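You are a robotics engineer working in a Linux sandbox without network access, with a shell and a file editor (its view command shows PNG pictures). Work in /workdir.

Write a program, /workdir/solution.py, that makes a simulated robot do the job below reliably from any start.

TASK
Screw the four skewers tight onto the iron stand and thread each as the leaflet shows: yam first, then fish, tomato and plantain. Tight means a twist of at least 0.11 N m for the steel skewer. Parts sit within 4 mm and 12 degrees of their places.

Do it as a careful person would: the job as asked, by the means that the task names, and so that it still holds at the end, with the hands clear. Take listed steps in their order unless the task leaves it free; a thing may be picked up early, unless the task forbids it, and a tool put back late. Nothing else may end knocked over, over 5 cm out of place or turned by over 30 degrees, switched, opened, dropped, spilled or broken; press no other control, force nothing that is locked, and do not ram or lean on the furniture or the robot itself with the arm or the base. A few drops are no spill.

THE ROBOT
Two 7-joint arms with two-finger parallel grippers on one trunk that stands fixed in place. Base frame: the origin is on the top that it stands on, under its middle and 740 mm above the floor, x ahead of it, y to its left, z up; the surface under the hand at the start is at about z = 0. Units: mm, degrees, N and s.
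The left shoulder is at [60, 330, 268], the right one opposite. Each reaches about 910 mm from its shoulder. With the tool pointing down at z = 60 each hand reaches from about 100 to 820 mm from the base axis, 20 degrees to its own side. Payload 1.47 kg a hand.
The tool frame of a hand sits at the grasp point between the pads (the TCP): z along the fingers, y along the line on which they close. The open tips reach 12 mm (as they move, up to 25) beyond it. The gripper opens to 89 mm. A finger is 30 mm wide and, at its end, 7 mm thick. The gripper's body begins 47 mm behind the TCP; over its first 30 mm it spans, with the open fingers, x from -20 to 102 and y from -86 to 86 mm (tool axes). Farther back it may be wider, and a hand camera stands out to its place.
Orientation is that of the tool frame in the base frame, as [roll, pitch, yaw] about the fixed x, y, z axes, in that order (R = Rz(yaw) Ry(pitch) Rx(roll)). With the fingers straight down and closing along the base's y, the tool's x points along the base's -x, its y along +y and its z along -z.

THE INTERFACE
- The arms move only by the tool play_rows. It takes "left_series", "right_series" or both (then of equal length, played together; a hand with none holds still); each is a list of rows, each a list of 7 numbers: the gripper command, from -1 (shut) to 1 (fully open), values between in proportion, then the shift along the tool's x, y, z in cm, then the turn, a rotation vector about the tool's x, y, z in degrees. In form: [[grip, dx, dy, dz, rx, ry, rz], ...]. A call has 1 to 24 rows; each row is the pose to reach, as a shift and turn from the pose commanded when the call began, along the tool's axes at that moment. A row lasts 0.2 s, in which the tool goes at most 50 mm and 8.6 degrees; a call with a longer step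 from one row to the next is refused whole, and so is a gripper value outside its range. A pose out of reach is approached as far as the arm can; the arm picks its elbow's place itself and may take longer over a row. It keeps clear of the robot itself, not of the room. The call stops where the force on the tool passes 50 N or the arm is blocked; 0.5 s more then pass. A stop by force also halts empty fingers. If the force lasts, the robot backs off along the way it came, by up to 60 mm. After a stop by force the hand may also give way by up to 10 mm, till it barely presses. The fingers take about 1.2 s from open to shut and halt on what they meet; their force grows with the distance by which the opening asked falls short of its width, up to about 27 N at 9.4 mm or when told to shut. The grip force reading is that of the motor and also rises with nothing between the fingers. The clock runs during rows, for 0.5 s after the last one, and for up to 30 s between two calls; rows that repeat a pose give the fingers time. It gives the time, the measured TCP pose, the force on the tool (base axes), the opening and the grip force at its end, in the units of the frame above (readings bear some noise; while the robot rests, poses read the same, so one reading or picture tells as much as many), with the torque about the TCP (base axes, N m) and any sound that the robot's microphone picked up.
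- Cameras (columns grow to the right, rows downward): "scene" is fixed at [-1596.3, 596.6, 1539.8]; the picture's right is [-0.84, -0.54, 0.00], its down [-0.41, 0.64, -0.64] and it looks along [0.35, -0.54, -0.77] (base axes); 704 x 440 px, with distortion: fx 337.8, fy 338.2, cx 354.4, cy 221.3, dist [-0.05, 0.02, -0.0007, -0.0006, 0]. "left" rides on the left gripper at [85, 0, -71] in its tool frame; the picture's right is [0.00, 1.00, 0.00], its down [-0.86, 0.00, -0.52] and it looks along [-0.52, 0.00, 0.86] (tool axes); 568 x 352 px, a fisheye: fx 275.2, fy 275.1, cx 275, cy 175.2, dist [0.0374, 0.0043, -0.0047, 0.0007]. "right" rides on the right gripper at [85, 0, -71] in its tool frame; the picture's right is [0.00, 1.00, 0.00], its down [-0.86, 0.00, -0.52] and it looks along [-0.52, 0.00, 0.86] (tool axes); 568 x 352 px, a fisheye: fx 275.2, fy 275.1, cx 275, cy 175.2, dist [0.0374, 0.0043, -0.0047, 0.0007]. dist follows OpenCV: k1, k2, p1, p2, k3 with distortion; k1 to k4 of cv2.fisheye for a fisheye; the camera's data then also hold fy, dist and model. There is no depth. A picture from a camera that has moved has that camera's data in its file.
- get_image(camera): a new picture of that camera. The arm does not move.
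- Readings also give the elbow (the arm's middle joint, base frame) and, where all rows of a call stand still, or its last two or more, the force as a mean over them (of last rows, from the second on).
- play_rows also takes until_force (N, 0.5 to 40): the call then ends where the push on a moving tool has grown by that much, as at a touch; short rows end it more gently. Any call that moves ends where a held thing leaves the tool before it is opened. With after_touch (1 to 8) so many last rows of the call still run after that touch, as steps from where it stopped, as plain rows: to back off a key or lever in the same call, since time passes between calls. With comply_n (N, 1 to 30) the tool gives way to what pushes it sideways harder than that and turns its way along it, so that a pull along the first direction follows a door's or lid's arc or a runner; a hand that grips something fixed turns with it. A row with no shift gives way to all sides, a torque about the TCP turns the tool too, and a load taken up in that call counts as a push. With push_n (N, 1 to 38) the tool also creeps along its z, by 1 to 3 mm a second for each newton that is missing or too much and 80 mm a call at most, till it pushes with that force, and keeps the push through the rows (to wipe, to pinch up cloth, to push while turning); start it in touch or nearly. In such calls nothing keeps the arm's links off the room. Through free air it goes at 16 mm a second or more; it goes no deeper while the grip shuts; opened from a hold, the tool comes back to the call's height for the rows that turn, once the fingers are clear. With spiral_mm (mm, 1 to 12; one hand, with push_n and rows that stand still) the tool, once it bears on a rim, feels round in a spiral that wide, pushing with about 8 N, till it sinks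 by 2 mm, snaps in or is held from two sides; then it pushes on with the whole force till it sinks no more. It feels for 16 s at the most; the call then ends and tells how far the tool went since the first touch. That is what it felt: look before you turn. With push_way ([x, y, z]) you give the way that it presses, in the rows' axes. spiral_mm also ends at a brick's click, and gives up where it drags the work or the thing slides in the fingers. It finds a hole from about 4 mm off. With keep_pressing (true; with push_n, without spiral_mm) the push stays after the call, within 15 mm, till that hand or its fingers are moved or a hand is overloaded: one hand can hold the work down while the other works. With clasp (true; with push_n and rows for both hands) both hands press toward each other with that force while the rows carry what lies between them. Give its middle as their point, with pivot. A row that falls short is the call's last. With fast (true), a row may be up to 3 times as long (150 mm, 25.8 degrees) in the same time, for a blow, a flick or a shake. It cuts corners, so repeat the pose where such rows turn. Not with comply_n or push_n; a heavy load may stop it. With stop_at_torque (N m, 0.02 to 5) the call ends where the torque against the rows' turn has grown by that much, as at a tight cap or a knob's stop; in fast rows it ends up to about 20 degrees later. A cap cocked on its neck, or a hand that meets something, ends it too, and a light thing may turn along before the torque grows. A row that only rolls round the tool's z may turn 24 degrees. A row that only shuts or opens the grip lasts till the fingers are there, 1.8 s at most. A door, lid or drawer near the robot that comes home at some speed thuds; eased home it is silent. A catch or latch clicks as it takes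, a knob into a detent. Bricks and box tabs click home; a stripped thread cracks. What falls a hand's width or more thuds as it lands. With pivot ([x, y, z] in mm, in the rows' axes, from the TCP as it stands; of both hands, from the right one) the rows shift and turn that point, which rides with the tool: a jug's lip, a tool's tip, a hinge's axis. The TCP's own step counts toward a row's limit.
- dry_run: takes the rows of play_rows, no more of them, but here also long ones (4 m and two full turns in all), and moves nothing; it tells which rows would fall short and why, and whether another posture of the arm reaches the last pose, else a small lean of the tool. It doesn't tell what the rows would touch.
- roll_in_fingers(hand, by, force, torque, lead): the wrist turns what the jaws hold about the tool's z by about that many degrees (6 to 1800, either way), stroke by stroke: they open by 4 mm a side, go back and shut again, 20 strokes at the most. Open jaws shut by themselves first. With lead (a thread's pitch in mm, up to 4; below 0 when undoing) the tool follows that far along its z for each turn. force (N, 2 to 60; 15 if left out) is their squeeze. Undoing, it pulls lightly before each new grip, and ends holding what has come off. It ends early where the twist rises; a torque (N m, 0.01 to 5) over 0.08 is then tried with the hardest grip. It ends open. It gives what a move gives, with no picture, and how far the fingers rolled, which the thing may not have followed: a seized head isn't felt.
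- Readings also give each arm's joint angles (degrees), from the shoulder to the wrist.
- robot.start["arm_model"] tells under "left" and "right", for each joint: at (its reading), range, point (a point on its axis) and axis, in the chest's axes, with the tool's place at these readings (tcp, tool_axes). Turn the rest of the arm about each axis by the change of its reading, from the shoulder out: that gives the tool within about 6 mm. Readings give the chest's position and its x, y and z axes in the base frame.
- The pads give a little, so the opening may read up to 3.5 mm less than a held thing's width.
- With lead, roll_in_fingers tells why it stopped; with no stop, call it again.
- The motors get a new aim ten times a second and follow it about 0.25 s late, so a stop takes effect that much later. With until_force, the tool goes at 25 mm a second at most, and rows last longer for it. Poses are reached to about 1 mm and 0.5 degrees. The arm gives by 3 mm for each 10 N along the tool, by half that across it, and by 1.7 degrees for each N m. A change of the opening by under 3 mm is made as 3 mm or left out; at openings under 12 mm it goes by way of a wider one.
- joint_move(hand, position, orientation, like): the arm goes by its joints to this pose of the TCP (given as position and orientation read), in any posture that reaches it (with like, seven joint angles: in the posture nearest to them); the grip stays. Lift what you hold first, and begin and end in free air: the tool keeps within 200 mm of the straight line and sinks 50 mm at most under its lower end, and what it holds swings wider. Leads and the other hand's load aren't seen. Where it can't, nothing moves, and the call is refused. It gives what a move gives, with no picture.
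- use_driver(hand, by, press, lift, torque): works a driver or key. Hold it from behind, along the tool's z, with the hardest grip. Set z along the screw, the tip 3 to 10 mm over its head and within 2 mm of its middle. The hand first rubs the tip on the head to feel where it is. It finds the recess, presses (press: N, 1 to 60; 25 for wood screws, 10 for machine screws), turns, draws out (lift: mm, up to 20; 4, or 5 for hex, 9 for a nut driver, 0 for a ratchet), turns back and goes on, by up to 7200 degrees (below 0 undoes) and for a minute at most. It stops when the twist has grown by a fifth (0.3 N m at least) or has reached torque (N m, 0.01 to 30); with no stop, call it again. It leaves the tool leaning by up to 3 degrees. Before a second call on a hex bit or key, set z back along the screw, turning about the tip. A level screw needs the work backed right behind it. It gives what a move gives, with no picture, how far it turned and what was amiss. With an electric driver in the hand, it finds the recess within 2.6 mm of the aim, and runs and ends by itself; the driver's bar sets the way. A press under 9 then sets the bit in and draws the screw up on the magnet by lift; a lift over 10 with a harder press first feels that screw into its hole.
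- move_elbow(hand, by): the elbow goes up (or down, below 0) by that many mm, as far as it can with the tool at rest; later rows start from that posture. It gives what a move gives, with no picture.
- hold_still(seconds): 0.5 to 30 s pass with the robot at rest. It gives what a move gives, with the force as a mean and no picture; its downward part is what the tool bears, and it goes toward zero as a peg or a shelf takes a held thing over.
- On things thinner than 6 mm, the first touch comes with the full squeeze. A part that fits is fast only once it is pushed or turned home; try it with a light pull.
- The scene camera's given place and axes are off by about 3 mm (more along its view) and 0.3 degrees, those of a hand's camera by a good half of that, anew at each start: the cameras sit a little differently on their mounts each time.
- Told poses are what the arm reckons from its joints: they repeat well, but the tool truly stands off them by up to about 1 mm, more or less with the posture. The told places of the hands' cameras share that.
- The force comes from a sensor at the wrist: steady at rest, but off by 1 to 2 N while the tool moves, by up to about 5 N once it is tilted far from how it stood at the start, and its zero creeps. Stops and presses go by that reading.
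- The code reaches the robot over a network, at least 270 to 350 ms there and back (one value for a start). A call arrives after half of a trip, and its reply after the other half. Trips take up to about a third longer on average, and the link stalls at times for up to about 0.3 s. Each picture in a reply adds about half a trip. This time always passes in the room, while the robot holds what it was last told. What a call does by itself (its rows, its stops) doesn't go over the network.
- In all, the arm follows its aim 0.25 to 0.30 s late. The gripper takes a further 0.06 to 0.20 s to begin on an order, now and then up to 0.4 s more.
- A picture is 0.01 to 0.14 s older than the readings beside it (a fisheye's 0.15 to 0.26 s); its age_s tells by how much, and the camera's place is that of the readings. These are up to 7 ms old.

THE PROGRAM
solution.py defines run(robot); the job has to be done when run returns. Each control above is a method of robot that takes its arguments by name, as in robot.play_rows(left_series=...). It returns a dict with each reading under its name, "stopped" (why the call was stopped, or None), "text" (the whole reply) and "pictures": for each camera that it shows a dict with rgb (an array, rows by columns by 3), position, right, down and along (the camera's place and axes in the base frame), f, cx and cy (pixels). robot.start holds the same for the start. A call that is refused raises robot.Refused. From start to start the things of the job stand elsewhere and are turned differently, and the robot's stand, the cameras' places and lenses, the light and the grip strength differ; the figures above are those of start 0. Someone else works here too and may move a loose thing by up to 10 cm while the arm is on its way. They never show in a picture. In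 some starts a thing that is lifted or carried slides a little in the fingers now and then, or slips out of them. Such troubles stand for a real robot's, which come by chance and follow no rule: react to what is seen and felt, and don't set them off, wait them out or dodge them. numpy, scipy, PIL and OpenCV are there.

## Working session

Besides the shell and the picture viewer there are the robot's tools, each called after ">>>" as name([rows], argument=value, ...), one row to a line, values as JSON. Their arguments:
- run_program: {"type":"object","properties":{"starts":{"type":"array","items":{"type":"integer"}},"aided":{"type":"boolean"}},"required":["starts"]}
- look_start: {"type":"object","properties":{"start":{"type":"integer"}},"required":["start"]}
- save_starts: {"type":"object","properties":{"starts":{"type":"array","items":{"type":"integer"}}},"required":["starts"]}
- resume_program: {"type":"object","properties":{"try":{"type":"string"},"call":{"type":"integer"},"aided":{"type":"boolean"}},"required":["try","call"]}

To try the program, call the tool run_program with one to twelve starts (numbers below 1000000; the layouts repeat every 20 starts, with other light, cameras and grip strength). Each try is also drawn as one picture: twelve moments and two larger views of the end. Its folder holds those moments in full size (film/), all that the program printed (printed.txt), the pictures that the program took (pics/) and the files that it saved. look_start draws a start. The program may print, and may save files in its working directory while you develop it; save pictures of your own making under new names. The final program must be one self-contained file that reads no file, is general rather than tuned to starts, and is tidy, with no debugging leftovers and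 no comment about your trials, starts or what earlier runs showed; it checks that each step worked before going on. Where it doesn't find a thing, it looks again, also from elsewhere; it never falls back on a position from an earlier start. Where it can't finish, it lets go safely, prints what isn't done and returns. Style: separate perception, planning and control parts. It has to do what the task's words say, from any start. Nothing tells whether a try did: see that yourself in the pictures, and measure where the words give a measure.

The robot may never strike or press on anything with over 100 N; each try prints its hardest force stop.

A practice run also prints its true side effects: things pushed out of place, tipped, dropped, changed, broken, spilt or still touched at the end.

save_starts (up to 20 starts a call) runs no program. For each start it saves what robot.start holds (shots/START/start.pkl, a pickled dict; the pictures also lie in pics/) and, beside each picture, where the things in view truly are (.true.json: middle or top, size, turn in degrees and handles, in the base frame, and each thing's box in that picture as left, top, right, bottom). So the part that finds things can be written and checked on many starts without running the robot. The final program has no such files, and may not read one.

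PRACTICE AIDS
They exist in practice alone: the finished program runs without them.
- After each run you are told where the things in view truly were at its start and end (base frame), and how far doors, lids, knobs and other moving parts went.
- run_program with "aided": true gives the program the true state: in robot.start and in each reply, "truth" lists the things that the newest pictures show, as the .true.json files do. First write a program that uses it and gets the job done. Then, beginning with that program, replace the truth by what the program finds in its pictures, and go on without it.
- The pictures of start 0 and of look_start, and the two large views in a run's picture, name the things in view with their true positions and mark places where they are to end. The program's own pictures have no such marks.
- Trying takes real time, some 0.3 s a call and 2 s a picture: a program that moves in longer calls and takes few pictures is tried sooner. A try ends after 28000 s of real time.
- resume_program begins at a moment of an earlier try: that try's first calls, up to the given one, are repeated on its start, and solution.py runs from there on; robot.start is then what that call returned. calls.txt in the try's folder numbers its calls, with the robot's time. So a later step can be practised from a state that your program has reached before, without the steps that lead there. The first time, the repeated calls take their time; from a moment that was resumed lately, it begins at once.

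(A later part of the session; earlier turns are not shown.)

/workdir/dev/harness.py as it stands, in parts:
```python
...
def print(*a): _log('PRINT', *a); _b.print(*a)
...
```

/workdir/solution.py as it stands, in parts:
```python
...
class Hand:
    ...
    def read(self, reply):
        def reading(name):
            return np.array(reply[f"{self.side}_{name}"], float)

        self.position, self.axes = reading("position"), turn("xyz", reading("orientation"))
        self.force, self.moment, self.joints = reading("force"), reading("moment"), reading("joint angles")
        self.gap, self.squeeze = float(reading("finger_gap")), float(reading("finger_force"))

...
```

>>> run_program(starts=[624,625,626,627,628,629,630,631,632,633,634,635])

```text
start 624: the program ran to its end; ended at 1148 s after 644 calls; force stops 0; side effects: none; picture: runs/075_start624/film.png
truly, at the start (base frame, mm): iron skewer stand middle [306.0, -184.0, 13.0], turned -97.0 degrees; yam chunk middle [259.0, 152.0, 15.0], turned -90.0 degrees; fish chunk middle [248.0, -362.0, 15.0], turned -90.0 degrees; cherry tomato middle [248.0, -428.0, 17.0], turned -90.0 degrees; plantain chunk middle [323.0, 152.0, 14.0], turned -90.0 degrees; yam chunk middle [259.0, 94.0, 15.0], turned -90.0 degrees; fish chunk middle [306.0, -362.0, 15.0], turned -90.0 degrees; cherry tomato middle [306.0, -428.0, 17.0], turned -90.0 degrees; plantain chunk middle [337.0, 97.0, 14.0], turned -18.0 degrees; yam chunk middle [259.0, 36.0, 15.0], turned -90.0 degrees; fish chunk middle [364.0, -362.0, 15.0], turned -90.0 degrees; cherry tomato middle [364.0, -428.0, 17.0], turned -90.0 degrees; plantain chunk middle [323.0, 36.0, 14.0], turned -90.0 degrees; yam chunk middle [259.0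, -22.0, 15.0], turned -90.0 degrees; fish chunk middle [422.0, -362.0, 15.0], turned -90.0 degrees; cherry tomato middle [422.0, -428.0, 17.0], turned -90.0 degrees
truly, at the end (base frame, mm): iron skewer stand middle [306.0, -184.0, 13.0], turned -97.0 degrees; yam chunk middle [271.0, -141.0, 43.0], turned -97.0 degrees; fish chunk middle [349.0, -150.0, 65.0], turned -97.0 degrees; cherry tomato middle [349.0, -149.0, 88.0], turned -96.0 degrees; plantain chunk middle [272.0, -141.0, 110.0], turned -96.0 degrees; yam chunk middle [340.0, -227.0, 43.0], turned -97.0 degrees; fish chunk middle [272.0, -141.0, 65.0], turned -102.0 degrees; cherry tomato middle [271.0, -140.0, 88.0], turned -97.0 degrees; plantain chunk middle [340.0, -228.0, 110.0], turned -24.0 degrees; yam chunk middle [263.0, -217.0, 43.0], turned -96.0 degrees; plantain chunk middle [263.0, -218.0, 110.0], turned -96.0 degrees; yam chunk middle [349.0, -150.0, 43.0], turned -98.0 degrees; fish chunk middle [262.0, -218.0, 65.0], turned -92.0 degrees; cherry tomato middle [263.0, -218.0, 88.0], turned -97.0 degrees; plantain chunk middle [349.0, -150.0, 110.0], turned -52.0 degrees; steel skewer middle [349.0, -150.0, 78.0], turned -90.0 degrees
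Done. The skewers took 0.20, 0.25, 0.22, 0.23 N m.

start 625: the program ran to its end; ended at 1345 s after 739 calls; force stops 0; side effects: none; picture: runs/075_start625/film.png
truly, at the start (base frame, mm): iron skewer stand middle [324.0, -194.0, 13.0], turned -81.0 degrees; yam chunk middle [257.0, 154.0, 15.0], turned -89.0 degrees; fish chunk middle [251.0, -360.0, 15.0], turned -98.0 degrees; cherry tomato middle [242.0, -426.0, 17.0], turned -98.0 degrees; plantain chunk middle [321.0, 155.0, 14.0], turned -89.0 degrees; yam chunk middle [258.0, 96.0, 15.0], turned -89.0 degrees; fish chunk middle [309.0, -368.0, 15.0], turned -98.0 degrees; cherry tomato middle [300.0, -434.0, 17.0], turned -98.0 degrees; plantain chunk middle [322.0, 97.0, 14.0], turned -89.0 degrees; yam chunk middle [260.0, 38.0, 15.0], turned -89.0 degrees; fish chunk middle [366.0, -376.0, 15.0], turned -98.0 degrees; cherry tomato middle [357.0, -442.0, 17.0], turned -98.0 degrees; plantain chunk middle [341.0, 40.0, 14.0], turned 29.0 degrees; yam chunk middle [261.0, -20.0, 15.0], turned -89.0 degrees; fish chunk middle [424.0, -384.0, 15.0], turned -98.0 degrees; cherry tomato middle [415.0, -450.0, 17.0], turned -98.0 degrees
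truly, at the end (base frame, mm): iron skewer stand middle [323.0, -193.0, 13.0], turned -82.0 degrees; yam chunk middle [356.0, -149.0, 43.0], turned -84.0 degrees; fish chunk middle [356.0, -148.0, 65.0], turned -81.0 degrees; cherry tomato middle [356.0, -148.0, 88.0], turned -91.0 degrees; plantain chunk middle [356.0, -149.0, 110.0], turned -80.0 degrees; yam chunk middle [279.0, -159.0, 43.0], turned -84.0 degrees; fish chunk middle [279.0, -159.0, 65.0], turned -84.0 degrees; cherry tomato middle [279.0, -159.0, 88.0], turned -91.0 degrees; plantain chunk middle [280.0, -160.0, 110.0], turned -80.0 degrees; yam chunk middle [368.0, -225.0, 43.0], turned -80.0 degrees; fish chunk middle [368.0, -225.0, 65.0], turned -86.0 degrees; plantain chunk middle [291.0, -237.0, 110.0], turned 38.0 degrees; yam chunk middle [290.0, -237.0, 43.0], turned -76.0 degrees; fish chunk middle [290.0, -237.0, 65.0], turned -76.0 degrees; cherry tomato middle [290.0, -236.0, 88.0], turned -91.0 degrees; plantain chunk middle [368.0, -225.0, 110.0], turned 45.0 degrees
Setback: the fingers closed on no fish.
Done. The skewers took 0.23, 0.23, 0.23, 0.21 N m.

start 626: the program ran to its end; ended at 1213 s after 641 calls; force stops 0; side effects: none; picture: runs/075_start626/film.png
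truly, at the start (base frame, mm): iron skewer stand middle [298.0, -204.0, 13.0], turned -90.0 degrees; yam chunk middle [259.0, 152.0, 15.0], turned -90.0 degrees; fish chunk middle [248.0, -362.0, 15.0], turned -90.0 degrees; plantain chunk middle [323.0, 152.0, 14.0], turned -90.0 degrees; yam chunk middle [259.0, 94.0, 15.0], turned -90.0 degrees; fish chunk middle [306.0, -362.0, 15.0], turned -90.0 degrees; cherry tomato middle [306.0, -428.0, 17.0], turned -90.0 degrees; plantain chunk middle [323.0, 94.0, 14.0], turned -90.0 degrees; yam chunk middle [259.0, 36.0, 15.0], turned -90.0 degrees; fish chunk middle [364.0, -362.0, 15.0], turned -90.0 degrees; cherry tomato middle [364.0, -428.0, 17.0], turned -90.0 degrees; plantain chunk middle [323.0, 36.0, 14.0], turned -90.0 degrees; yam chunk middle [259.0, -22.0, 15.0], turned -90.0 degrees; fish chunk middle [422.0, -362.0, 15.0], turned -90.0 degrees; cherry tomato middle [422.0, -428.0, 17.0], turned -90.0 degrees; plantain chunk middle [326.0, -38.0, 14.0], turned 165.0 degrees
truly, at the end (base frame, mm): iron skewer stand middle [299.0, -203.0, 13.0], turned -90.0 degrees; yam chunk middle [338.0, -164.0, 43.0], turned -90.0 degrees; fish chunk middle [338.0, -165.0, 65.0], turned -90.0 degrees; cherry tomato middle [337.0, -165.0, 88.0], turned -90.0 degrees; plantain chunk middle [260.0, -165.0, 110.0], turned -89.0 degrees; yam chunk middle [259.0, -163.0, 43.0], turned -85.0 degrees; fish chunk middle [260.0, -165.0, 65.0], turned -85.0 degrees; cherry tomato middle [260.0, -164.0, 88.0], turned -90.0 degrees; plantain chunk middle [338.0, -241.0, 110.0], turned -90.0 degrees; yam chunk middle [337.0, -242.0, 43.0], turned -89.0 degrees; fish chunk middle [337.0, -242.0, 65.0], turned -88.0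 degrees; plantain chunk middle [259.0, -242.0, 110.0], turned -90.0 degrees; yam chunk middle [260.0, -242.0, 43.0], turned -90.0 degrees; fish chunk middle [259.0, -242.0, 65.0], turned -90.0 degrees; cherry tomato middle [259.0, -243.0, 88.0], turned -90.0 degrees; plantain chunk middle [338.0, -164.0, 110.0], turned -166.0 degrees
Done. The skewers took 0.26, 0.23, 0.30, 0.28 N m.

start 627: the program ran to its end; ended at 1343 s after 700 calls; force stops 0; side effects: none; picture: runs/075_start627/film.png
truly, at the start (base frame, mm): iron skewer stand middle [267.0, -183.0, 13.0], turned 77.0 degrees; yam chunk middle [209.0, 152.0, 15.0], turned -90.0 degrees; fish chunk middle [196.0, -357.0, 15.0], turned -91.0 degrees; cherry tomato middle [195.0, -423.0, 17.0], turned -91.0 degrees; plantain chunk middle [273.0, 152.0, 14.0], turned -90.0 degrees; yam chunk middle [209.0, 94.0, 15.0], turned -90.0 degrees; fish chunk middle [254.0, -358.0, 15.0], turned -91.0 degrees; cherry tomato middle [252.0, -424.0, 17.0], turned -91.0 degrees; plantain chunk middle [273.0, 94.0, 14.0], turned -90.0 degrees; yam chunk middle [209.0, 36.0, 15.0], turned -90.0 degrees; fish chunk middle [312.0, -359.0, 15.0], turned -91.0 degrees; cherry tomato middle [310.0, -425.0, 17.0], turned -91.0 degrees; plantain chunk middle [273.0, 36.0, 14.0], turned -90.0 degrees; yam chunk middle [209.0, -22.0, 15.0], turned -90.0 degrees; fish chunk middle [370.0, -360.0, 15.0], turned -91.0 degrees; cherry tomato middle [368.0, -426.0, 17.0], turned -91.0 degrees
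truly, at the end (base frame, mm): iron skewer stand middle [267.0, -183.0, 13.0], turned 76.0 degrees; yam chunk middle [296.0, -230.0, 43.0], turned -103.0 degrees; fish chunk middle [315.0, -154.0, 65.0], turned -104.0 degrees; cherry tomato middle [315.0, -154.0, 88.0], turned -105.0 degrees; plantain chunk middle [240.0, -136.0, 110.0], turned -104.0 degrees; yam chunk middle [315.0, -154.0, 43.0], turned -104.0 degrees; fish chunk middle [238.0, -136.0, 65.0], turned -107.0 degrees; cherry tomato middle [239.0, -136.0, 88.0], turned -105.0 degrees; plantain chunk middle [296.0, -229.0, 110.0], turned -104.0 degrees; yam chunk middle [221.0, -212.0, 43.0], turned -106.0 degrees; fish chunk middle [297.0, -230.0, 65.0], turned -110.0 degrees; plantain chunk middle [220.0, -211.0, 110.0], turned -103.0 degrees; yam chunk middle [238.0, -136.0, 43.0], turned -108.0 degrees; fish chunk middle [220.0, -212.0, 65.0], turned -106.0 degrees; cherry tomato middle [220.0, -211.0, 88.0], turned -106.0 degrees; plantain chunk middle [315.0, -154.0, 110.0], turned 162.0 degrees
Setback: the fingers closed on no yam.
Done. The skewers took 0.24, 0.24, 0.22, 0.19 N m.

start 628: the program ran to its end; ended at 1318 s after 738 calls; force stops 0; side effects: none; picture: runs/075_start628/film.png
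truly, at the start (base frame, mm): iron skewer stand middle [309.0, -191.0, 13.0], turned -96.0 degrees; yam chunk middle [262.0, 157.0, 15.0], turned -94.0 degrees; fish chunk middle [248.0, -362.0, 15.0], turned -90.0 degrees; cherry tomato middle [248.0, -428.0, 17.0], turned -90.0 degrees; plantain chunk middle [326.0, 152.0, 14.0], turned -94.0 degrees; yam chunk middle [258.0, 99.0, 15.0], turned -94.0 degrees; fish chunk middle [306.0, -362.0, 15.0], turned -90.0 degrees; cherry tomato middle [306.0, -428.0, 17.0], turned -90.0 degrees; plantain chunk middle [322.0, 94.0, 14.0], turned -94.0 degrees; yam chunk middle [253.0, 41.0, 15.0], turned -94.0 degrees; fish chunk middle [364.0, -362.0, 15.0], turned -90.0 degrees; cherry tomato middle [364.0, -428.0, 17.0], turned -90.0 degrees; plantain chunk middle [317.0, 37.0, 14.0], turned -94.0 degrees; yam chunk middle [249.0, -16.0, 15.0], turned -94.0 degrees; fish chunk middle [422.0, -362.0, 15.0], turned -90.0 degrees; cherry tomato middle [422.0, -428.0, 17.0], turned -90.0 degrees
truly, at the end (base frame, mm): iron skewer stand middle [308.0, -190.0, 13.0], turned -97.0 degrees; yam chunk middle [350.0, -155.0, 43.0], turned -97.0 degrees; fish chunk middle [351.0, -156.0, 65.0], turned -98.0 degrees; cherry tomato middle [351.0, -155.0, 88.0], turned -96.0 degrees; plantain chunk middle [351.0, -157.0, 110.0], turned -110.0 degrees; yam chunk middle [273.0, -147.0, 43.0], turned -98.0 degrees; fish chunk middle [273.0, -147.0, 65.0], turned -94.0 degrees; cherry tomato middle [274.0, -147.0, 88.0], turned -97.0 degrees; plantain chunk middle [342.0, -233.0, 110.0], turned -102.0 degrees; yam chunk middle [341.0, -233.0, 43.0], turned -96.0 degrees; plantain chunk middle [265.0, -225.0, 110.0], turned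 -101.0 degrees; yam chunk middle [264.0, -225.0, 43.0], turned -95.0 degrees; fish chunk middle [265.0, -224.0, 65.0], turned -98.0 degrees; cherry tomato middle [265.0, -224.0, 88.0], turned -96.0 degrees; plantain chunk middle [273.0, -147.0, 110.0], turned -112.0 degrees; steel skewer middle [351.0, -156.0, 78.0], turned -91.0 degrees
Setback: the right hand stopped in row 5 (right hand): the held thing left the tool; the commanded pose is now the measured one.
Done. The skewers took 0.19, 0.19, 0.22, 0.22 N m.

start 629: the program ran to its end; ended at 1340 s after 734 calls; force stops 0; side effects: none; picture: runs/075_start629/film.png
truly, at the start (base frame, mm): iron skewer stand middle [248.0, -93.0, 13.0], turned -83.0 degrees; yam chunk middle [209.0, 252.0, 15.0], turned -90.0 degrees; fish chunk middle [198.0, -262.0, 15.0], turned -90.0 degrees; cherry tomato middle [198.0, -328.0, 17.0], turned -90.0 degrees; plantain chunk middle [273.0, 252.0, 14.0], turned -90.0 degrees; yam chunk middle [209.0, 194.0, 15.0], turned -90.0 degrees; fish chunk middle [256.0, -262.0, 15.0], turned -90.0 degrees; cherry tomato middle [256.0, -328.0, 17.0], turned -90.0 degrees; plantain chunk middle [273.0, 194.0, 14.0], turned -90.0 degrees; yam chunk middle [209.0, 136.0, 15.0], turned -90.0 degrees; fish chunk middle [314.0, -262.0, 15.0], turned -90.0 degrees; cherry tomato middle [314.0, -328.0, 17.0], turned -90.0 degrees; plantain chunk middle [273.0, 136.0, 14.0], turned -90.0 degrees; yam chunk middle [209.0, 78.0, 15.0], turned -90.0 degrees; fish chunk middle [372.0, -262.0, 15.0], turned -90.0 degrees; cherry tomato middle [372.0, -328.0, 17.0], turned -90.0 degrees
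truly, at the end (base frame, mm): iron skewer stand middle [248.0, -93.0, 13.0], turned -83.0 degrees; yam chunk middle [282.0, -50.0, 43.0], turned -83.0 degrees; fish chunk middle [282.0, -50.0, 65.0], turned -83.0 degrees; cherry tomato middle [282.0, -50.0, 88.0], turned -83.0 degrees; plantain chunk middle [282.0, -50.0, 110.0], turned -83.0 degrees; yam chunk middle [205.0, -60.0, 43.0], turned -85.0 degrees; fish chunk middle [205.0, -60.0, 65.0], turned -85.0 degrees; cherry tomato middle [204.0, -60.0, 88.0], turned -84.0 degrees; plantain chunk middle [292.0, -128.0, 110.0], turned -83.0 degrees; plantain chunk middle [214.0, -137.0, 110.0], turned -83.0 degrees; yam chunk middle [214.0, -137.0, 43.0], turned -79.0 degrees; fish chunk middle [214.0, -137.0, 65.0], turned -79.0 degrees; cherry tomato middle [214.0, -137.0, 88.0], turned -83.0 degrees; plantain chunk middle [204.0, -60.0, 110.0], turned -112.0 degrees; steel skewer middle [282.0, -50.0, 78.0], turned -90.0 degrees; steel skewer middle [204.0, -59.0, 78.0], turned -90.0 degrees
Done. The skewers took 0.31, 0.26, 0.29, 0.19 N m.

start 630: the program ran to its end; ended at 1381 s after 783 calls; force stops 0; side effects: none; picture: runs/075_start630/film.png
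truly, at the start (base frame, mm): iron skewer stand middle [286.0, -173.0, 13.0], turned 93.0 degrees; yam chunk middle [259.0, 152.0, 15.0], turned -90.0 degrees; fish chunk middle [247.0, -366.0, 15.0], turned -93.0 degrees; cherry tomato middle [244.0, -432.0, 17.0], turned -93.0 degrees; plantain chunk middle [323.0, 152.0, 14.0], turned -90.0 degrees; yam chunk middle [259.0, 94.0, 15.0], turned -90.0 degrees; fish chunk middle [305.0, -369.0, 15.0], turned -93.0 degrees; cherry tomato middle [302.0, -435.0, 17.0], turned -93.0 degrees; plantain chunk middle [323.0, 94.0, 14.0], turned -90.0 degrees; yam chunk middle [259.0, 36.0, 15.0], turned -90.0 degrees; fish chunk middle [363.0, -372.0, 15.0], turned -93.0 degrees; cherry tomato middle [360.0, -438.0, 17.0], turned -93.0 degrees; plantain chunk middle [311.0, 23.0, 14.0], turned -68.0 degrees; yam chunk middle [259.0, -22.0, 15.0], turned -90.0 degrees; fish chunk middle [421.0, -375.0, 15.0], turned -93.0 degrees; cherry tomato middle [418.0, -441.0, 17.0], turned -93.0 degrees
truly, at the end (base frame, mm): iron skewer stand middle [285.0, -172.0, 13.0], turned 93.0 degrees; fish chunk middle [322.0, -131.0, 65.0], turned -88.0 degrees; cherry tomato middle [322.0, -131.0, 88.0], turned -97.0 degrees; plantain chunk middle [244.0, -135.0, 110.0], turned -89.0 degrees; yam chunk middle [247.0, -214.0, 43.0], turned -91.0 degrees; fish chunk middle [245.0, -135.0, 65.0], turned -91.0 degrees; cherry tomato middle [244.0, -135.0, 88.0], turned -91.0 degrees; plantain chunk middle [325.0, -210.0, 110.0], turned -88.0 degrees; yam chunk middle [322.0, -131.0, 43.0], turned -87.0 degrees; fish chunk middle [325.0, -210.0, 65.0], turned -89.0 degrees; plantain chunk middle [248.0, -213.0, 110.0], turned -65.0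 degrees; yam chunk middle [244.0, -135.0, 43.0], turned -88.0 degrees; fish chunk middle [247.0, -214.0, 65.0], turned -83.0 degrees; cherry tomato middle [248.0, -213.0, 88.0], turned -91.0 degrees; plantain chunk middle [322.0, -132.0, 110.0], turned 44.0 degrees; steel skewer middle [322.0, -132.0, 78.0], turned -89.0 degrees
Setback: the left hand stopped in row 3 (left hand): the held thing left the tool; the commanded pose is now the measured one.
Setback: the fingers closed on no yam.
Done. The skewers took 0.22, 0.21, 0.27, 0.19 N m.

start 631: the program ran to its end; ended at 1235 s after 705 calls; force stops 0; side effects: none; picture: runs/075_start631/film.png
truly, at the start (base frame, mm): iron skewer stand middle [365.0, -196.0, 13.0], turned -84.0 degrees; yam chunk middle [259.0, 152.0, 15.0], turned -90.0 degrees; fish chunk middle [246.0, -364.0, 15.0], turned -93.0 degrees; cherry tomato middle [243.0, -430.0, 17.0], turned -93.0 degrees; plantain chunk middle [323.0, 152.0, 14.0], turned -90.0 degrees; yam chunk middle [259.0, 94.0, 15.0], turned -90.0 degrees; fish chunk middle [304.0, -367.0, 15.0], turned -93.0 degrees; cherry tomato middle [301.0, -433.0, 17.0], turned -93.0 degrees; plantain chunk middle [323.0, 94.0, 14.0], turned -90.0 degrees; yam chunk middle [259.0, 36.0, 15.0], turned -90.0 degrees; fish chunk middle [362.0, -369.0, 15.0], turned -93.0 degrees; cherry tomato middle [359.0, -435.0, 17.0], turned -93.0 degrees; plantain chunk middle [323.0, 36.0, 14.0], turned -90.0 degrees; yam chunk middle [259.0, -22.0, 15.0], turned -90.0 degrees; fish chunk middle [420.0, -372.0, 15.0], turned -93.0 degrees; cherry tomato middle [417.0, -438.0, 17.0], turned -93.0 degrees
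truly, at the end (base frame, mm): iron skewer stand middle [365.0, -196.0, 13.0], turned -84.0 degrees; yam chunk middle [400.0, -154.0, 43.0], turned -84.0 degrees; fish chunk middle [400.0, -153.0, 65.0], turned -84.0 degrees; cherry tomato middle [399.0, -154.0, 88.0], turned -88.0 degrees; plantain chunk middle [399.0, -154.0, 110.0], turned -84.0 degrees; yam chunk middle [322.0, -161.0, 43.0], turned -80.0 degrees; fish chunk middle [322.0, -161.0, 65.0], turned -84.0 degrees; cherry tomato middle [323.0, -161.0, 88.0], turned -88.0 degrees; plantain chunk middle [322.0, -162.0, 110.0], turned -84.0 degrees; yam chunk middle [408.0, -231.0, 43.0], turned -84.0 degrees; plantain chunk middle [407.0, -232.0, 110.0], turned -84.0 degrees; yam chunk middle [331.0, -239.0, 43.0], turned -84.0 degrees; fish chunk middle [330.0, -238.0, 65.0], turned -82.0 degrees; cherry tomato middle [330.0, -239.0, 88.0], turned -87.0 degrees; plantain chunk middle [330.0, -239.0, 110.0], turned -84.0 degrees; steel skewer middle [400.0, -153.0, 78.0], turned -90.0 degrees
Done. The skewers took 0.27, 0.21, 0.20, 0.27 N m.

start 632: the program ran to its end; ended at 1296 s after 704 calls; force stops 0; side effects: none; picture: runs/075_start632/film.png
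truly, at the start (base frame, mm): iron skewer stand middle [265.0, -154.0, 13.0], turned -94.0 degrees; yam chunk middle [203.0, 201.0, 15.0], turned -90.0 degrees; fish chunk middle [198.0, -312.0, 15.0], turned -90.0 degrees; cherry tomato middle [198.0, -378.0, 17.0], turned -90.0 degrees; plantain chunk middle [267.0, 201.0, 14.0], turned -90.0 degrees; yam chunk middle [203.0, 143.0, 15.0], turned -90.0 degrees; fish chunk middle [256.0, -312.0, 15.0], turned -90.0 degrees; cherry tomato middle [256.0, -378.0, 17.0], turned -90.0 degrees; plantain chunk middle [267.0, 143.0, 14.0], turned -90.0 degrees; yam chunk middle [202.0, 85.0, 15.0], turned -90.0 degrees; fish chunk middle [314.0, -312.0, 15.0], turned -90.0 degrees; cherry tomato middle [314.0, -378.0, 17.0], turned -90.0 degrees; plantain chunk middle [266.0, 85.0, 14.0], turned -90.0 degrees; yam chunk middle [202.0, 27.0, 15.0], turned -90.0 degrees; fish chunk middle [372.0, -312.0, 15.0], turned -90.0 degrees; cherry tomato middle [372.0, -378.0, 17.0], turned -90.0 degrees
truly, at the end (base frame, mm): iron skewer stand middle [265.0, -154.0, 13.0], turned -94.0 degrees; yam chunk middle [307.0, -118.0, 43.0], turned -92.0 degrees; fish chunk middle [306.0, -117.0, 65.0], turned 88.0 degrees; cherry tomato middle [307.0, -118.0, 88.0], turned -94.0 degrees; plantain chunk middle [306.0, -117.0, 110.0], turned -94.0 degrees; yam chunk middle [229.0, -112.0, 43.0], turned -96.0 degrees; fish chunk middle [229.0, -112.0, 65.0], turned 86.0 degrees; cherry tomato middle [229.0, -112.0, 88.0], turned -94.0 degrees; plantain chunk middle [229.0, -113.0, 110.0], turned -94.0 degrees; plantain chunk middle [301.0, -196.0, 110.0], turned -94.0 degrees; yam chunk middle [224.0, -190.0, 43.0], turned -88.0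 degrees; fish chunk middle [224.0, -191.0, 65.0], turned -94.0 degrees; cherry tomato middle [224.0, -190.0, 88.0], turned -88.0 degrees; plantain chunk middle [224.0, -190.0, 110.0], turned -94.0 degrees; steel skewer middle [307.0, -117.0, 78.0], turned -90.0 degrees; steel skewer middle [229.0, -112.0, 78.0], turned -90.0 degrees
Done. The skewers took 0.25, 0.23, 0.24, 0.29 N m.

start 633: the program ran to its end; ended at 1411 s after 739 calls; force stops 0; side effects: none; picture: runs/075_start633/film.png
truly, at the start (base frame, mm): iron skewer stand middle [363.0, -196.0, 13.0], turned 8.0 degrees; yam chunk middle [260.0, 150.0, 15.0], turned -89.0 degrees; fish chunk middle [251.0, -362.0, 15.0], turned -91.0 degrees; cherry tomato middle [250.0, -428.0, 17.0], turned -91.0 degrees; plantain chunk middle [324.0, 150.0, 14.0], turned -89.0 degrees; yam chunk middle [260.0, 92.0, 15.0], turned -89.0 degrees; fish chunk middle [309.0, -363.0, 15.0], turned -91.0 degrees; cherry tomato middle [308.0, -429.0, 17.0], turned -91.0 degrees; plantain chunk middle [324.0, 92.0, 14.0], turned -89.0 degrees; yam chunk middle [261.0, 34.0, 15.0], turned -89.0 degrees; fish chunk middle [367.0, -364.0, 15.0], turned -91.0 degrees; cherry tomato middle [366.0, -430.0, 17.0], turned -91.0 degrees; plantain chunk middle [325.0, 34.0, 14.0], turned -89.0 degrees; yam chunk middle [262.0, -24.0, 15.0], turned -89.0 degrees; fish chunk middle [425.0, -365.0, 15.0], turned -91.0 degrees; cherry tomato middle [424.0, -431.0, 17.0], turned -91.0 degrees
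truly, at the end (base frame, mm): iron skewer stand middle [362.0, -195.0, 13.0], turned 8.0 degrees; yam chunk middle [394.0, -151.0, 43.0], turned -82.0 degrees; fish chunk middle [395.0, -151.0, 65.0], turned -81.0 degrees; cherry tomato middle [395.0, -151.0, 88.0], turned -84.0 degrees; plantain chunk middle [395.0, -152.0, 110.0], turned -75.0 degrees; yam chunk middle [318.0, -163.0, 43.0], turned -79.0 degrees; fish chunk middle [319.0, -162.0, 65.0], turned 94.0 degrees; cherry tomato middle [318.0, -163.0, 88.0], turned -84.0 degrees; plantain chunk middle [318.0, -163.0, 110.0], turned -81.0 degrees; yam chunk middle [407.0, -228.0, 43.0], turned -80.0 degrees; fish chunk middle [407.0, -228.0, 65.0], turned -80.0 degrees; plantain chunk middle [407.0, -228.0, 110.0], turned -76.0 degrees; yam chunk middle [330.0, -240.0, 43.0], turned -80.0 degrees; fish chunk middle [330.0, -240.0, 65.0], turned -80.0 degrees; cherry tomato middle [329.0, -240.0, 88.0], turned -83.0 degrees; plantain chunk middle [329.0, -240.0, 110.0], turned -78.0 degrees
Setback: the left hand stopped in row 1 (left hand): the held thing left the tool; the commanded pose is now the measured one.
A skewer has fallen over; standing it up again.
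Setback: the right hand stopped in row 5 (right hand): the held thing left the tool; the commanded pose is now the measured one.
Done. The skewers took 0.25, 0.24, 0.30, 0.30 N m.

start 634: the program ran to its end; ended at 1234 s after 675 calls; force stops 0; side effects: none; picture: runs/075_start634/film.png
truly, at the start (base frame, mm): iron skewer stand middle [361.0, -190.0, 13.0], turned -94.0 degrees; yam chunk middle [250.0, 146.0, 15.0], turned -86.0 degrees; fish chunk middle [247.0, -363.0, 15.0], turned -94.0 degrees; cherry tomato middle [242.0, -429.0, 17.0], turned -94.0 degrees; plantain chunk middle [313.0, 150.0, 14.0], turned -86.0 degrees; yam chunk middle [253.0, 88.0, 15.0], turned -86.0 degrees; fish chunk middle [305.0, -368.0, 15.0], turned -94.0 degrees; cherry tomato middle [300.0, -433.0, 17.0], turned -94.0 degrees; plantain chunk middle [317.0, 92.0, 14.0], turned -86.0 degrees; yam chunk middle [257.0, 30.0, 15.0], turned -86.0 degrees; fish chunk middle [363.0, -372.0, 15.0], turned -94.0 degrees; cherry tomato middle [358.0, -438.0, 17.0], turned -94.0 degrees; plantain chunk middle [321.0, 34.0, 14.0], turned -86.0 degrees; yam chunk middle [261.0, -28.0, 15.0], turned -86.0 degrees; fish chunk middle [420.0, -376.0, 15.0], turned -94.0 degrees; cherry tomato middle [415.0, -442.0, 17.0], turned -94.0 degrees
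truly, at the end (base frame, mm): iron skewer stand middle [361.0, -190.0, 13.0], turned -94.0 degrees; yam chunk middle [403.0, -154.0, 43.0], turned -94.0 degrees; fish chunk middle [403.0, -154.0, 65.0], turned -94.0 degrees; cherry tomato middle [402.0, -154.0, 88.0], turned -95.0 degrees; plantain chunk middle [325.0, -149.0, 110.0], turned -89.0 degrees; yam chunk middle [325.0, -148.0, 43.0], turned -90.0 degrees; fish chunk middle [325.0, -148.0, 65.0], turned -91.0 degrees; cherry tomato middle [325.0, -149.0, 88.0], turned -99.0 degrees; plantain chunk middle [396.0, -232.0, 110.0], turned -89.0 degrees; yam chunk middle [397.0, -232.0, 43.0], turned -96.0 degrees; fish chunk middle [397.0, -232.0, 65.0], turned -94.0 degrees; plantain chunk middle [319.0, -226.0, 110.0], turned -90.0 degrees; yam chunk middle [319.0, -226.0, 43.0], turned -90.0 degrees; fish chunk middle [319.0, -226.0, 65.0], turned -96.0 degrees; cherry tomato middle [319.0, -227.0, 88.0], turned -99.0 degrees; plantain chunk middle [403.0, -154.0, 110.0], turned -61.0 degrees
Setback: the fingers closed on no yam.
Done. The skewers took 0.31, 0.27, 0.25, 0.26 N m.

start 635: the program ran to its end; ended at 1229 s after 678 calls; force stops 0; side effects: none; picture: runs/075_start635/film.png
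truly, at the start (base frame, mm): iron skewer stand middle [326.0, -195.0, 13.0], turned -85.0 degrees; yam chunk middle [259.0, 152.0, 15.0], turned -90.0 degrees; fish chunk middle [248.0, -362.0, 15.0], turned -90.0 degrees; cherry tomato middle [248.0, -428.0, 17.0], turned -90.0 degrees; plantain chunk middle [323.0, 152.0, 14.0], turned -90.0 degrees; yam chunk middle [259.0, 94.0, 15.0], turned -90.0 degrees; fish chunk middle [306.0, -362.0, 15.0], turned -90.0 degrees; cherry tomato middle [306.0, -428.0, 17.0], turned -90.0 degrees; plantain chunk middle [323.0, 94.0, 14.0], turned -90.0 degrees; yam chunk middle [259.0, 36.0, 15.0], turned -90.0 degrees; fish chunk middle [364.0, -362.0, 15.0], turned -90.0 degrees; cherry tomato middle [364.0, -428.0, 17.0], turned -90.0 degrees; plantain chunk middle [323.0, 36.0, 14.0], turned -90.0 degrees; yam chunk middle [259.0, -22.0, 15.0], turned -90.0 degrees; fish chunk middle [422.0, -362.0, 15.0], turned -90.0 degrees; cherry tomato middle [422.0, -428.0, 17.0], turned -90.0 degrees
truly, at the end (base frame, mm): iron skewer stand middle [327.0, -195.0, 13.0], turned -85.0 degrees; yam chunk middle [362.0, -152.0, 43.0], turned -85.0 degrees; fish chunk middle [362.0, -152.0, 65.0], turned -85.0 degrees; cherry tomato middle [362.0, -153.0, 88.0], turned -85.0 degrees; plantain chunk middle [362.0, -153.0, 110.0], turned -84.0 degrees; yam chunk middle [283.0, -160.0, 43.0], turned -86.0 degrees; fish chunk middle [284.0, -160.0, 65.0], turned -89.0 degrees; cherry tomato middle [284.0, -160.0, 88.0], turned -84.0 degrees; plantain chunk middle [284.0, -160.0, 110.0], turned -84.0 degrees; yam chunk middle [369.0, -231.0, 43.0], turned -86.0 degrees; plantain chunk middle [291.0, -237.0, 110.0], turned -84.0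 degrees; yam chunk middle [291.0, -238.0, 43.0], turned -84.0 degrees; fish chunk middle [291.0, -237.0, 65.0], turned -86.0 degrees; cherry tomato middle [292.0, -238.0, 88.0], turned -85.0 degrees; plantain chunk middle [370.0, -230.0, 110.0], turned -23.0 degrees; steel skewer middle [362.0, -153.0, 78.0], turned -90.0 degrees
Done. The skewers took 0.18, 0.21, 0.20, 0.21 N m.
```

```bash
cd /workdir; ls; cat src/p*.py | diff - solution.py | head; wc -l solution.py; python3 -c "import ast;ast.parse(open('solution.py').read());print('ok')"; ls runs | tail -14; ls runs/075_start633; grep -n "open(\|truth\|\.true" solution.py | head
```

```text
build.sh
dev
pics
runs
shots
solution.py
src
start0
1870 solution.py
ok
074_start622
074_start623
075_start624
075_start625
075_start626
075_start627
075_start628
075_start629
075_start630
075_start631
075_start632
075_start633
075_start634
075_start635
calls.txt
film
film.png
pics
printed.txt
solution.py
```

View /workdir/runs/075_start633/film.png

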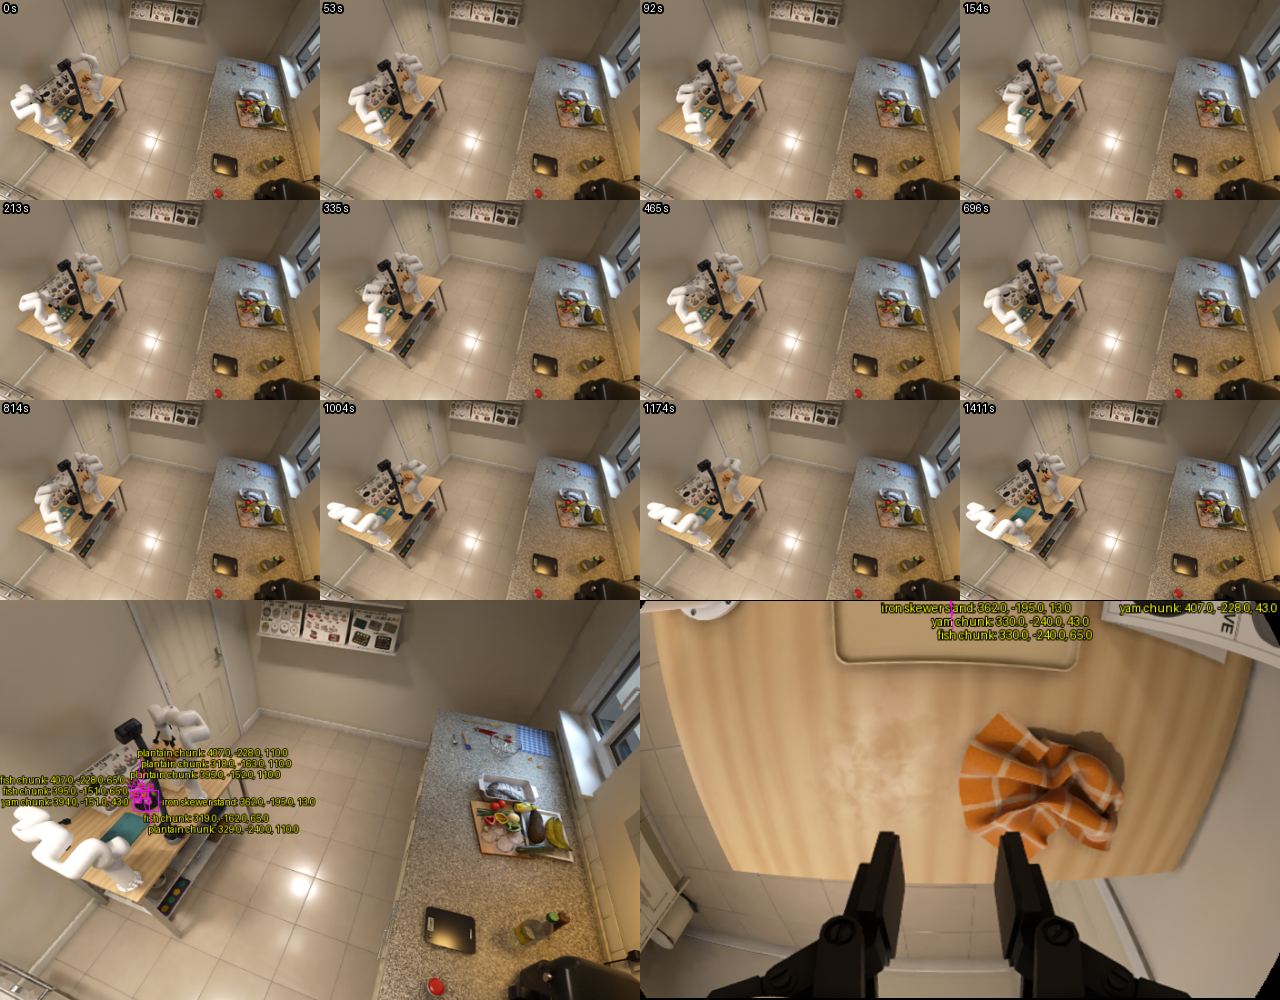

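```bash
cd /workdir; cmp solution.py runs/075_start633/solution.py && echo same; ls runs/075_start633/pics | tail -8; cat dev/flat.py | head -30; for r in runs/075_*; do echo $r; tail -n 2 $r/printed.txt | cut -c1-200; done
```

```text
same
783_left.json
783_left.png
789_left.json
789_left.png
792_left.json
792_left.png
799_left.json
799_left.png
"""flat.py RUN x y z first last: the pictures of a plain run laid flat round a place"""
import sys, glob, json, os, numpy as np, cv2
run, x, y, z, a, b = sys.argv[1], *map(float, sys.argv[2:7])
near = float(sys.argv[7]) if len(sys.argv) > 7 else 170
d = glob.glob('/workdir/runs/' + run)[-1]
ims = []
for f in sorted(glob.glob(d + '/pics/*_[lr]*.png'), key=lambda f: int(os.path.basename(f).split('_')[0])):
    n = int(os.path.basename(f).split('_')[0])
    if not a <= n <= b: continue
    c = json.load(open(f[:-4] + '.json')); p = np.array(c['position'])
    if np.hypot(p[0] - x, p[1] - y) > near: continue
    o = np.arange(-40, 40, 0.5)
    P = np.stack(np.meshgrid(x - o, y - o, indexing='ij') + (np.full((160, 160), z),), -1) if isinstance(np.meshgrid(o, o), tuple) else np.stack(np.meshgrid(x - o, y - o, indexing='ij') + [np.full((160, 160), z)], -1)
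    L = (P - p) @ np.array([c['right'], c['down'], c['along']]).T
    r = np.hypot(L[..., 0], L[..., 1]); t = np.arctan2(r, L[..., 2]); s = t * (1 + t ** 2 * np.polyval(c['dist'][::-1], t ** 2)) / r
    px = (L[..., :2] * s[..., None] * [c['f'], c['fy']] + [c['cx'], c['cy']]).astype(np.float32)
    im = cv2.remap(cv2.imread(f), px, None, cv2.INTER_CUBIC)
    cv2.putText(im, os.path.basename(f)[:-4], (2, 12), 0, 0.4, (0, 255, 0), 1); ims.append(im)
while len(ims) % 8: ims.append(np.zeros_like(ims[0]))
cv2.imwrite('/workdir/pics/a.png', np.vstack([np.hstack(ims[i:i + 8]) for i in range(0, len(ims), 8)]))
runs/075_start624
Done. The skewers took 0.20, 0.25, 0.22, 0.23 N m.
runs/075_start625
Setback: the fingers closed on no fish.
Done. The skewers took 0.23, 0.23, 0.23, 0.21 N m.
runs/075_start626
Done. The skewers took 0.26, 0.23, 0.30, 0.28 N m.
runs/075_start627
Setback: the fingers closed on no yam.
Done. The skewers took 0.24, 0.24, 0.22, 0.19 N m.
runs/075_start628
Setback: the right hand stopped in row 5 (right hand): the held thing left the tool; the commanded pose is now the measured one.
Done. The skewers took 0.19, 0.19, 0.22, 0.22 N m.
runs/075_start629
Done. The skewers took 0.31, 0.26, 0.29, 0.19 N m.
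runs/075_start630
Setback: the fingers closed on no yam.
Done. The skewers took 0.22, 0.21, 0.27, 0.19 N m.
runs/075_start631
Done. The skewers took 0.27, 0.21, 0.20, 0.27 N m.
runs/075_start632
Done. The skewers took 0.25, 0.23, 0.24, 0.29 N m.
runs/075_start633
Setback: the right hand stopped in row 5 (right hand): the held thing left the tool; the commanded pose is now the measured one.
Done. The skewers took 0.25, 0.24, 0.30, 0.30 N m.
runs/075_start634
Setback: the fingers closed on no yam.
Done. The skewers took 0.31, 0.27, 0.25, 0.26 N m.
runs/075_start635
Done. The skewers took 0.18, 0.21, 0.20, 0.21 N m.
```

View /workdir/runs/075_start633/pics/799_left.png

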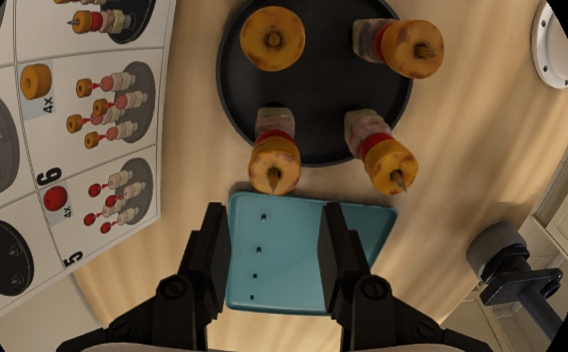

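```bash
cd /workdir; grep -H Setback runs/075_*/printed.txt | cut -c1-220; cat runs/075_start633/printed.txt | cut -c1-220
```

```text
runs/075_start625/printed.txt:Setback: the fingers closed on no fish.
runs/075_start627/printed.txt:Setback: the fingers closed on no yam.
runs/075_start628/printed.txt:Setback: the right hand stopped in row 5 (right hand): the held thing left the tool; the commanded pose is now the measured one.
runs/075_start630/printed.txt:Setback: the left hand stopped in row 3 (left hand): the held thing left the tool; the commanded pose is now the measured one.
runs/075_start630/printed.txt:Setback: the fingers closed on no yam.
runs/075_start633/printed.txt:Setback: the left hand stopped in row 1 (left hand): the held thing left the tool; the commanded pose is now the measured one.
runs/075_start633/printed.txt:Setback: the right hand stopped in row 5 (right hand): the held thing left the tool; the commanded pose is now the measured one.
runs/075_start634/printed.txt:Setback: the fingers closed on no yam.
Setback: the left hand stopped in row 1 (left hand): the held thing left the tool; the commanded pose is now the measured one.
A skewer has fallen over; standing it up again.
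Setback: the right hand stopped in row 5 (right hand): the held thing left the tool; the commanded pose is now the measured one.
Done. The skewers took 0.25, 0.24, 0.30, 0.30 N m.
```

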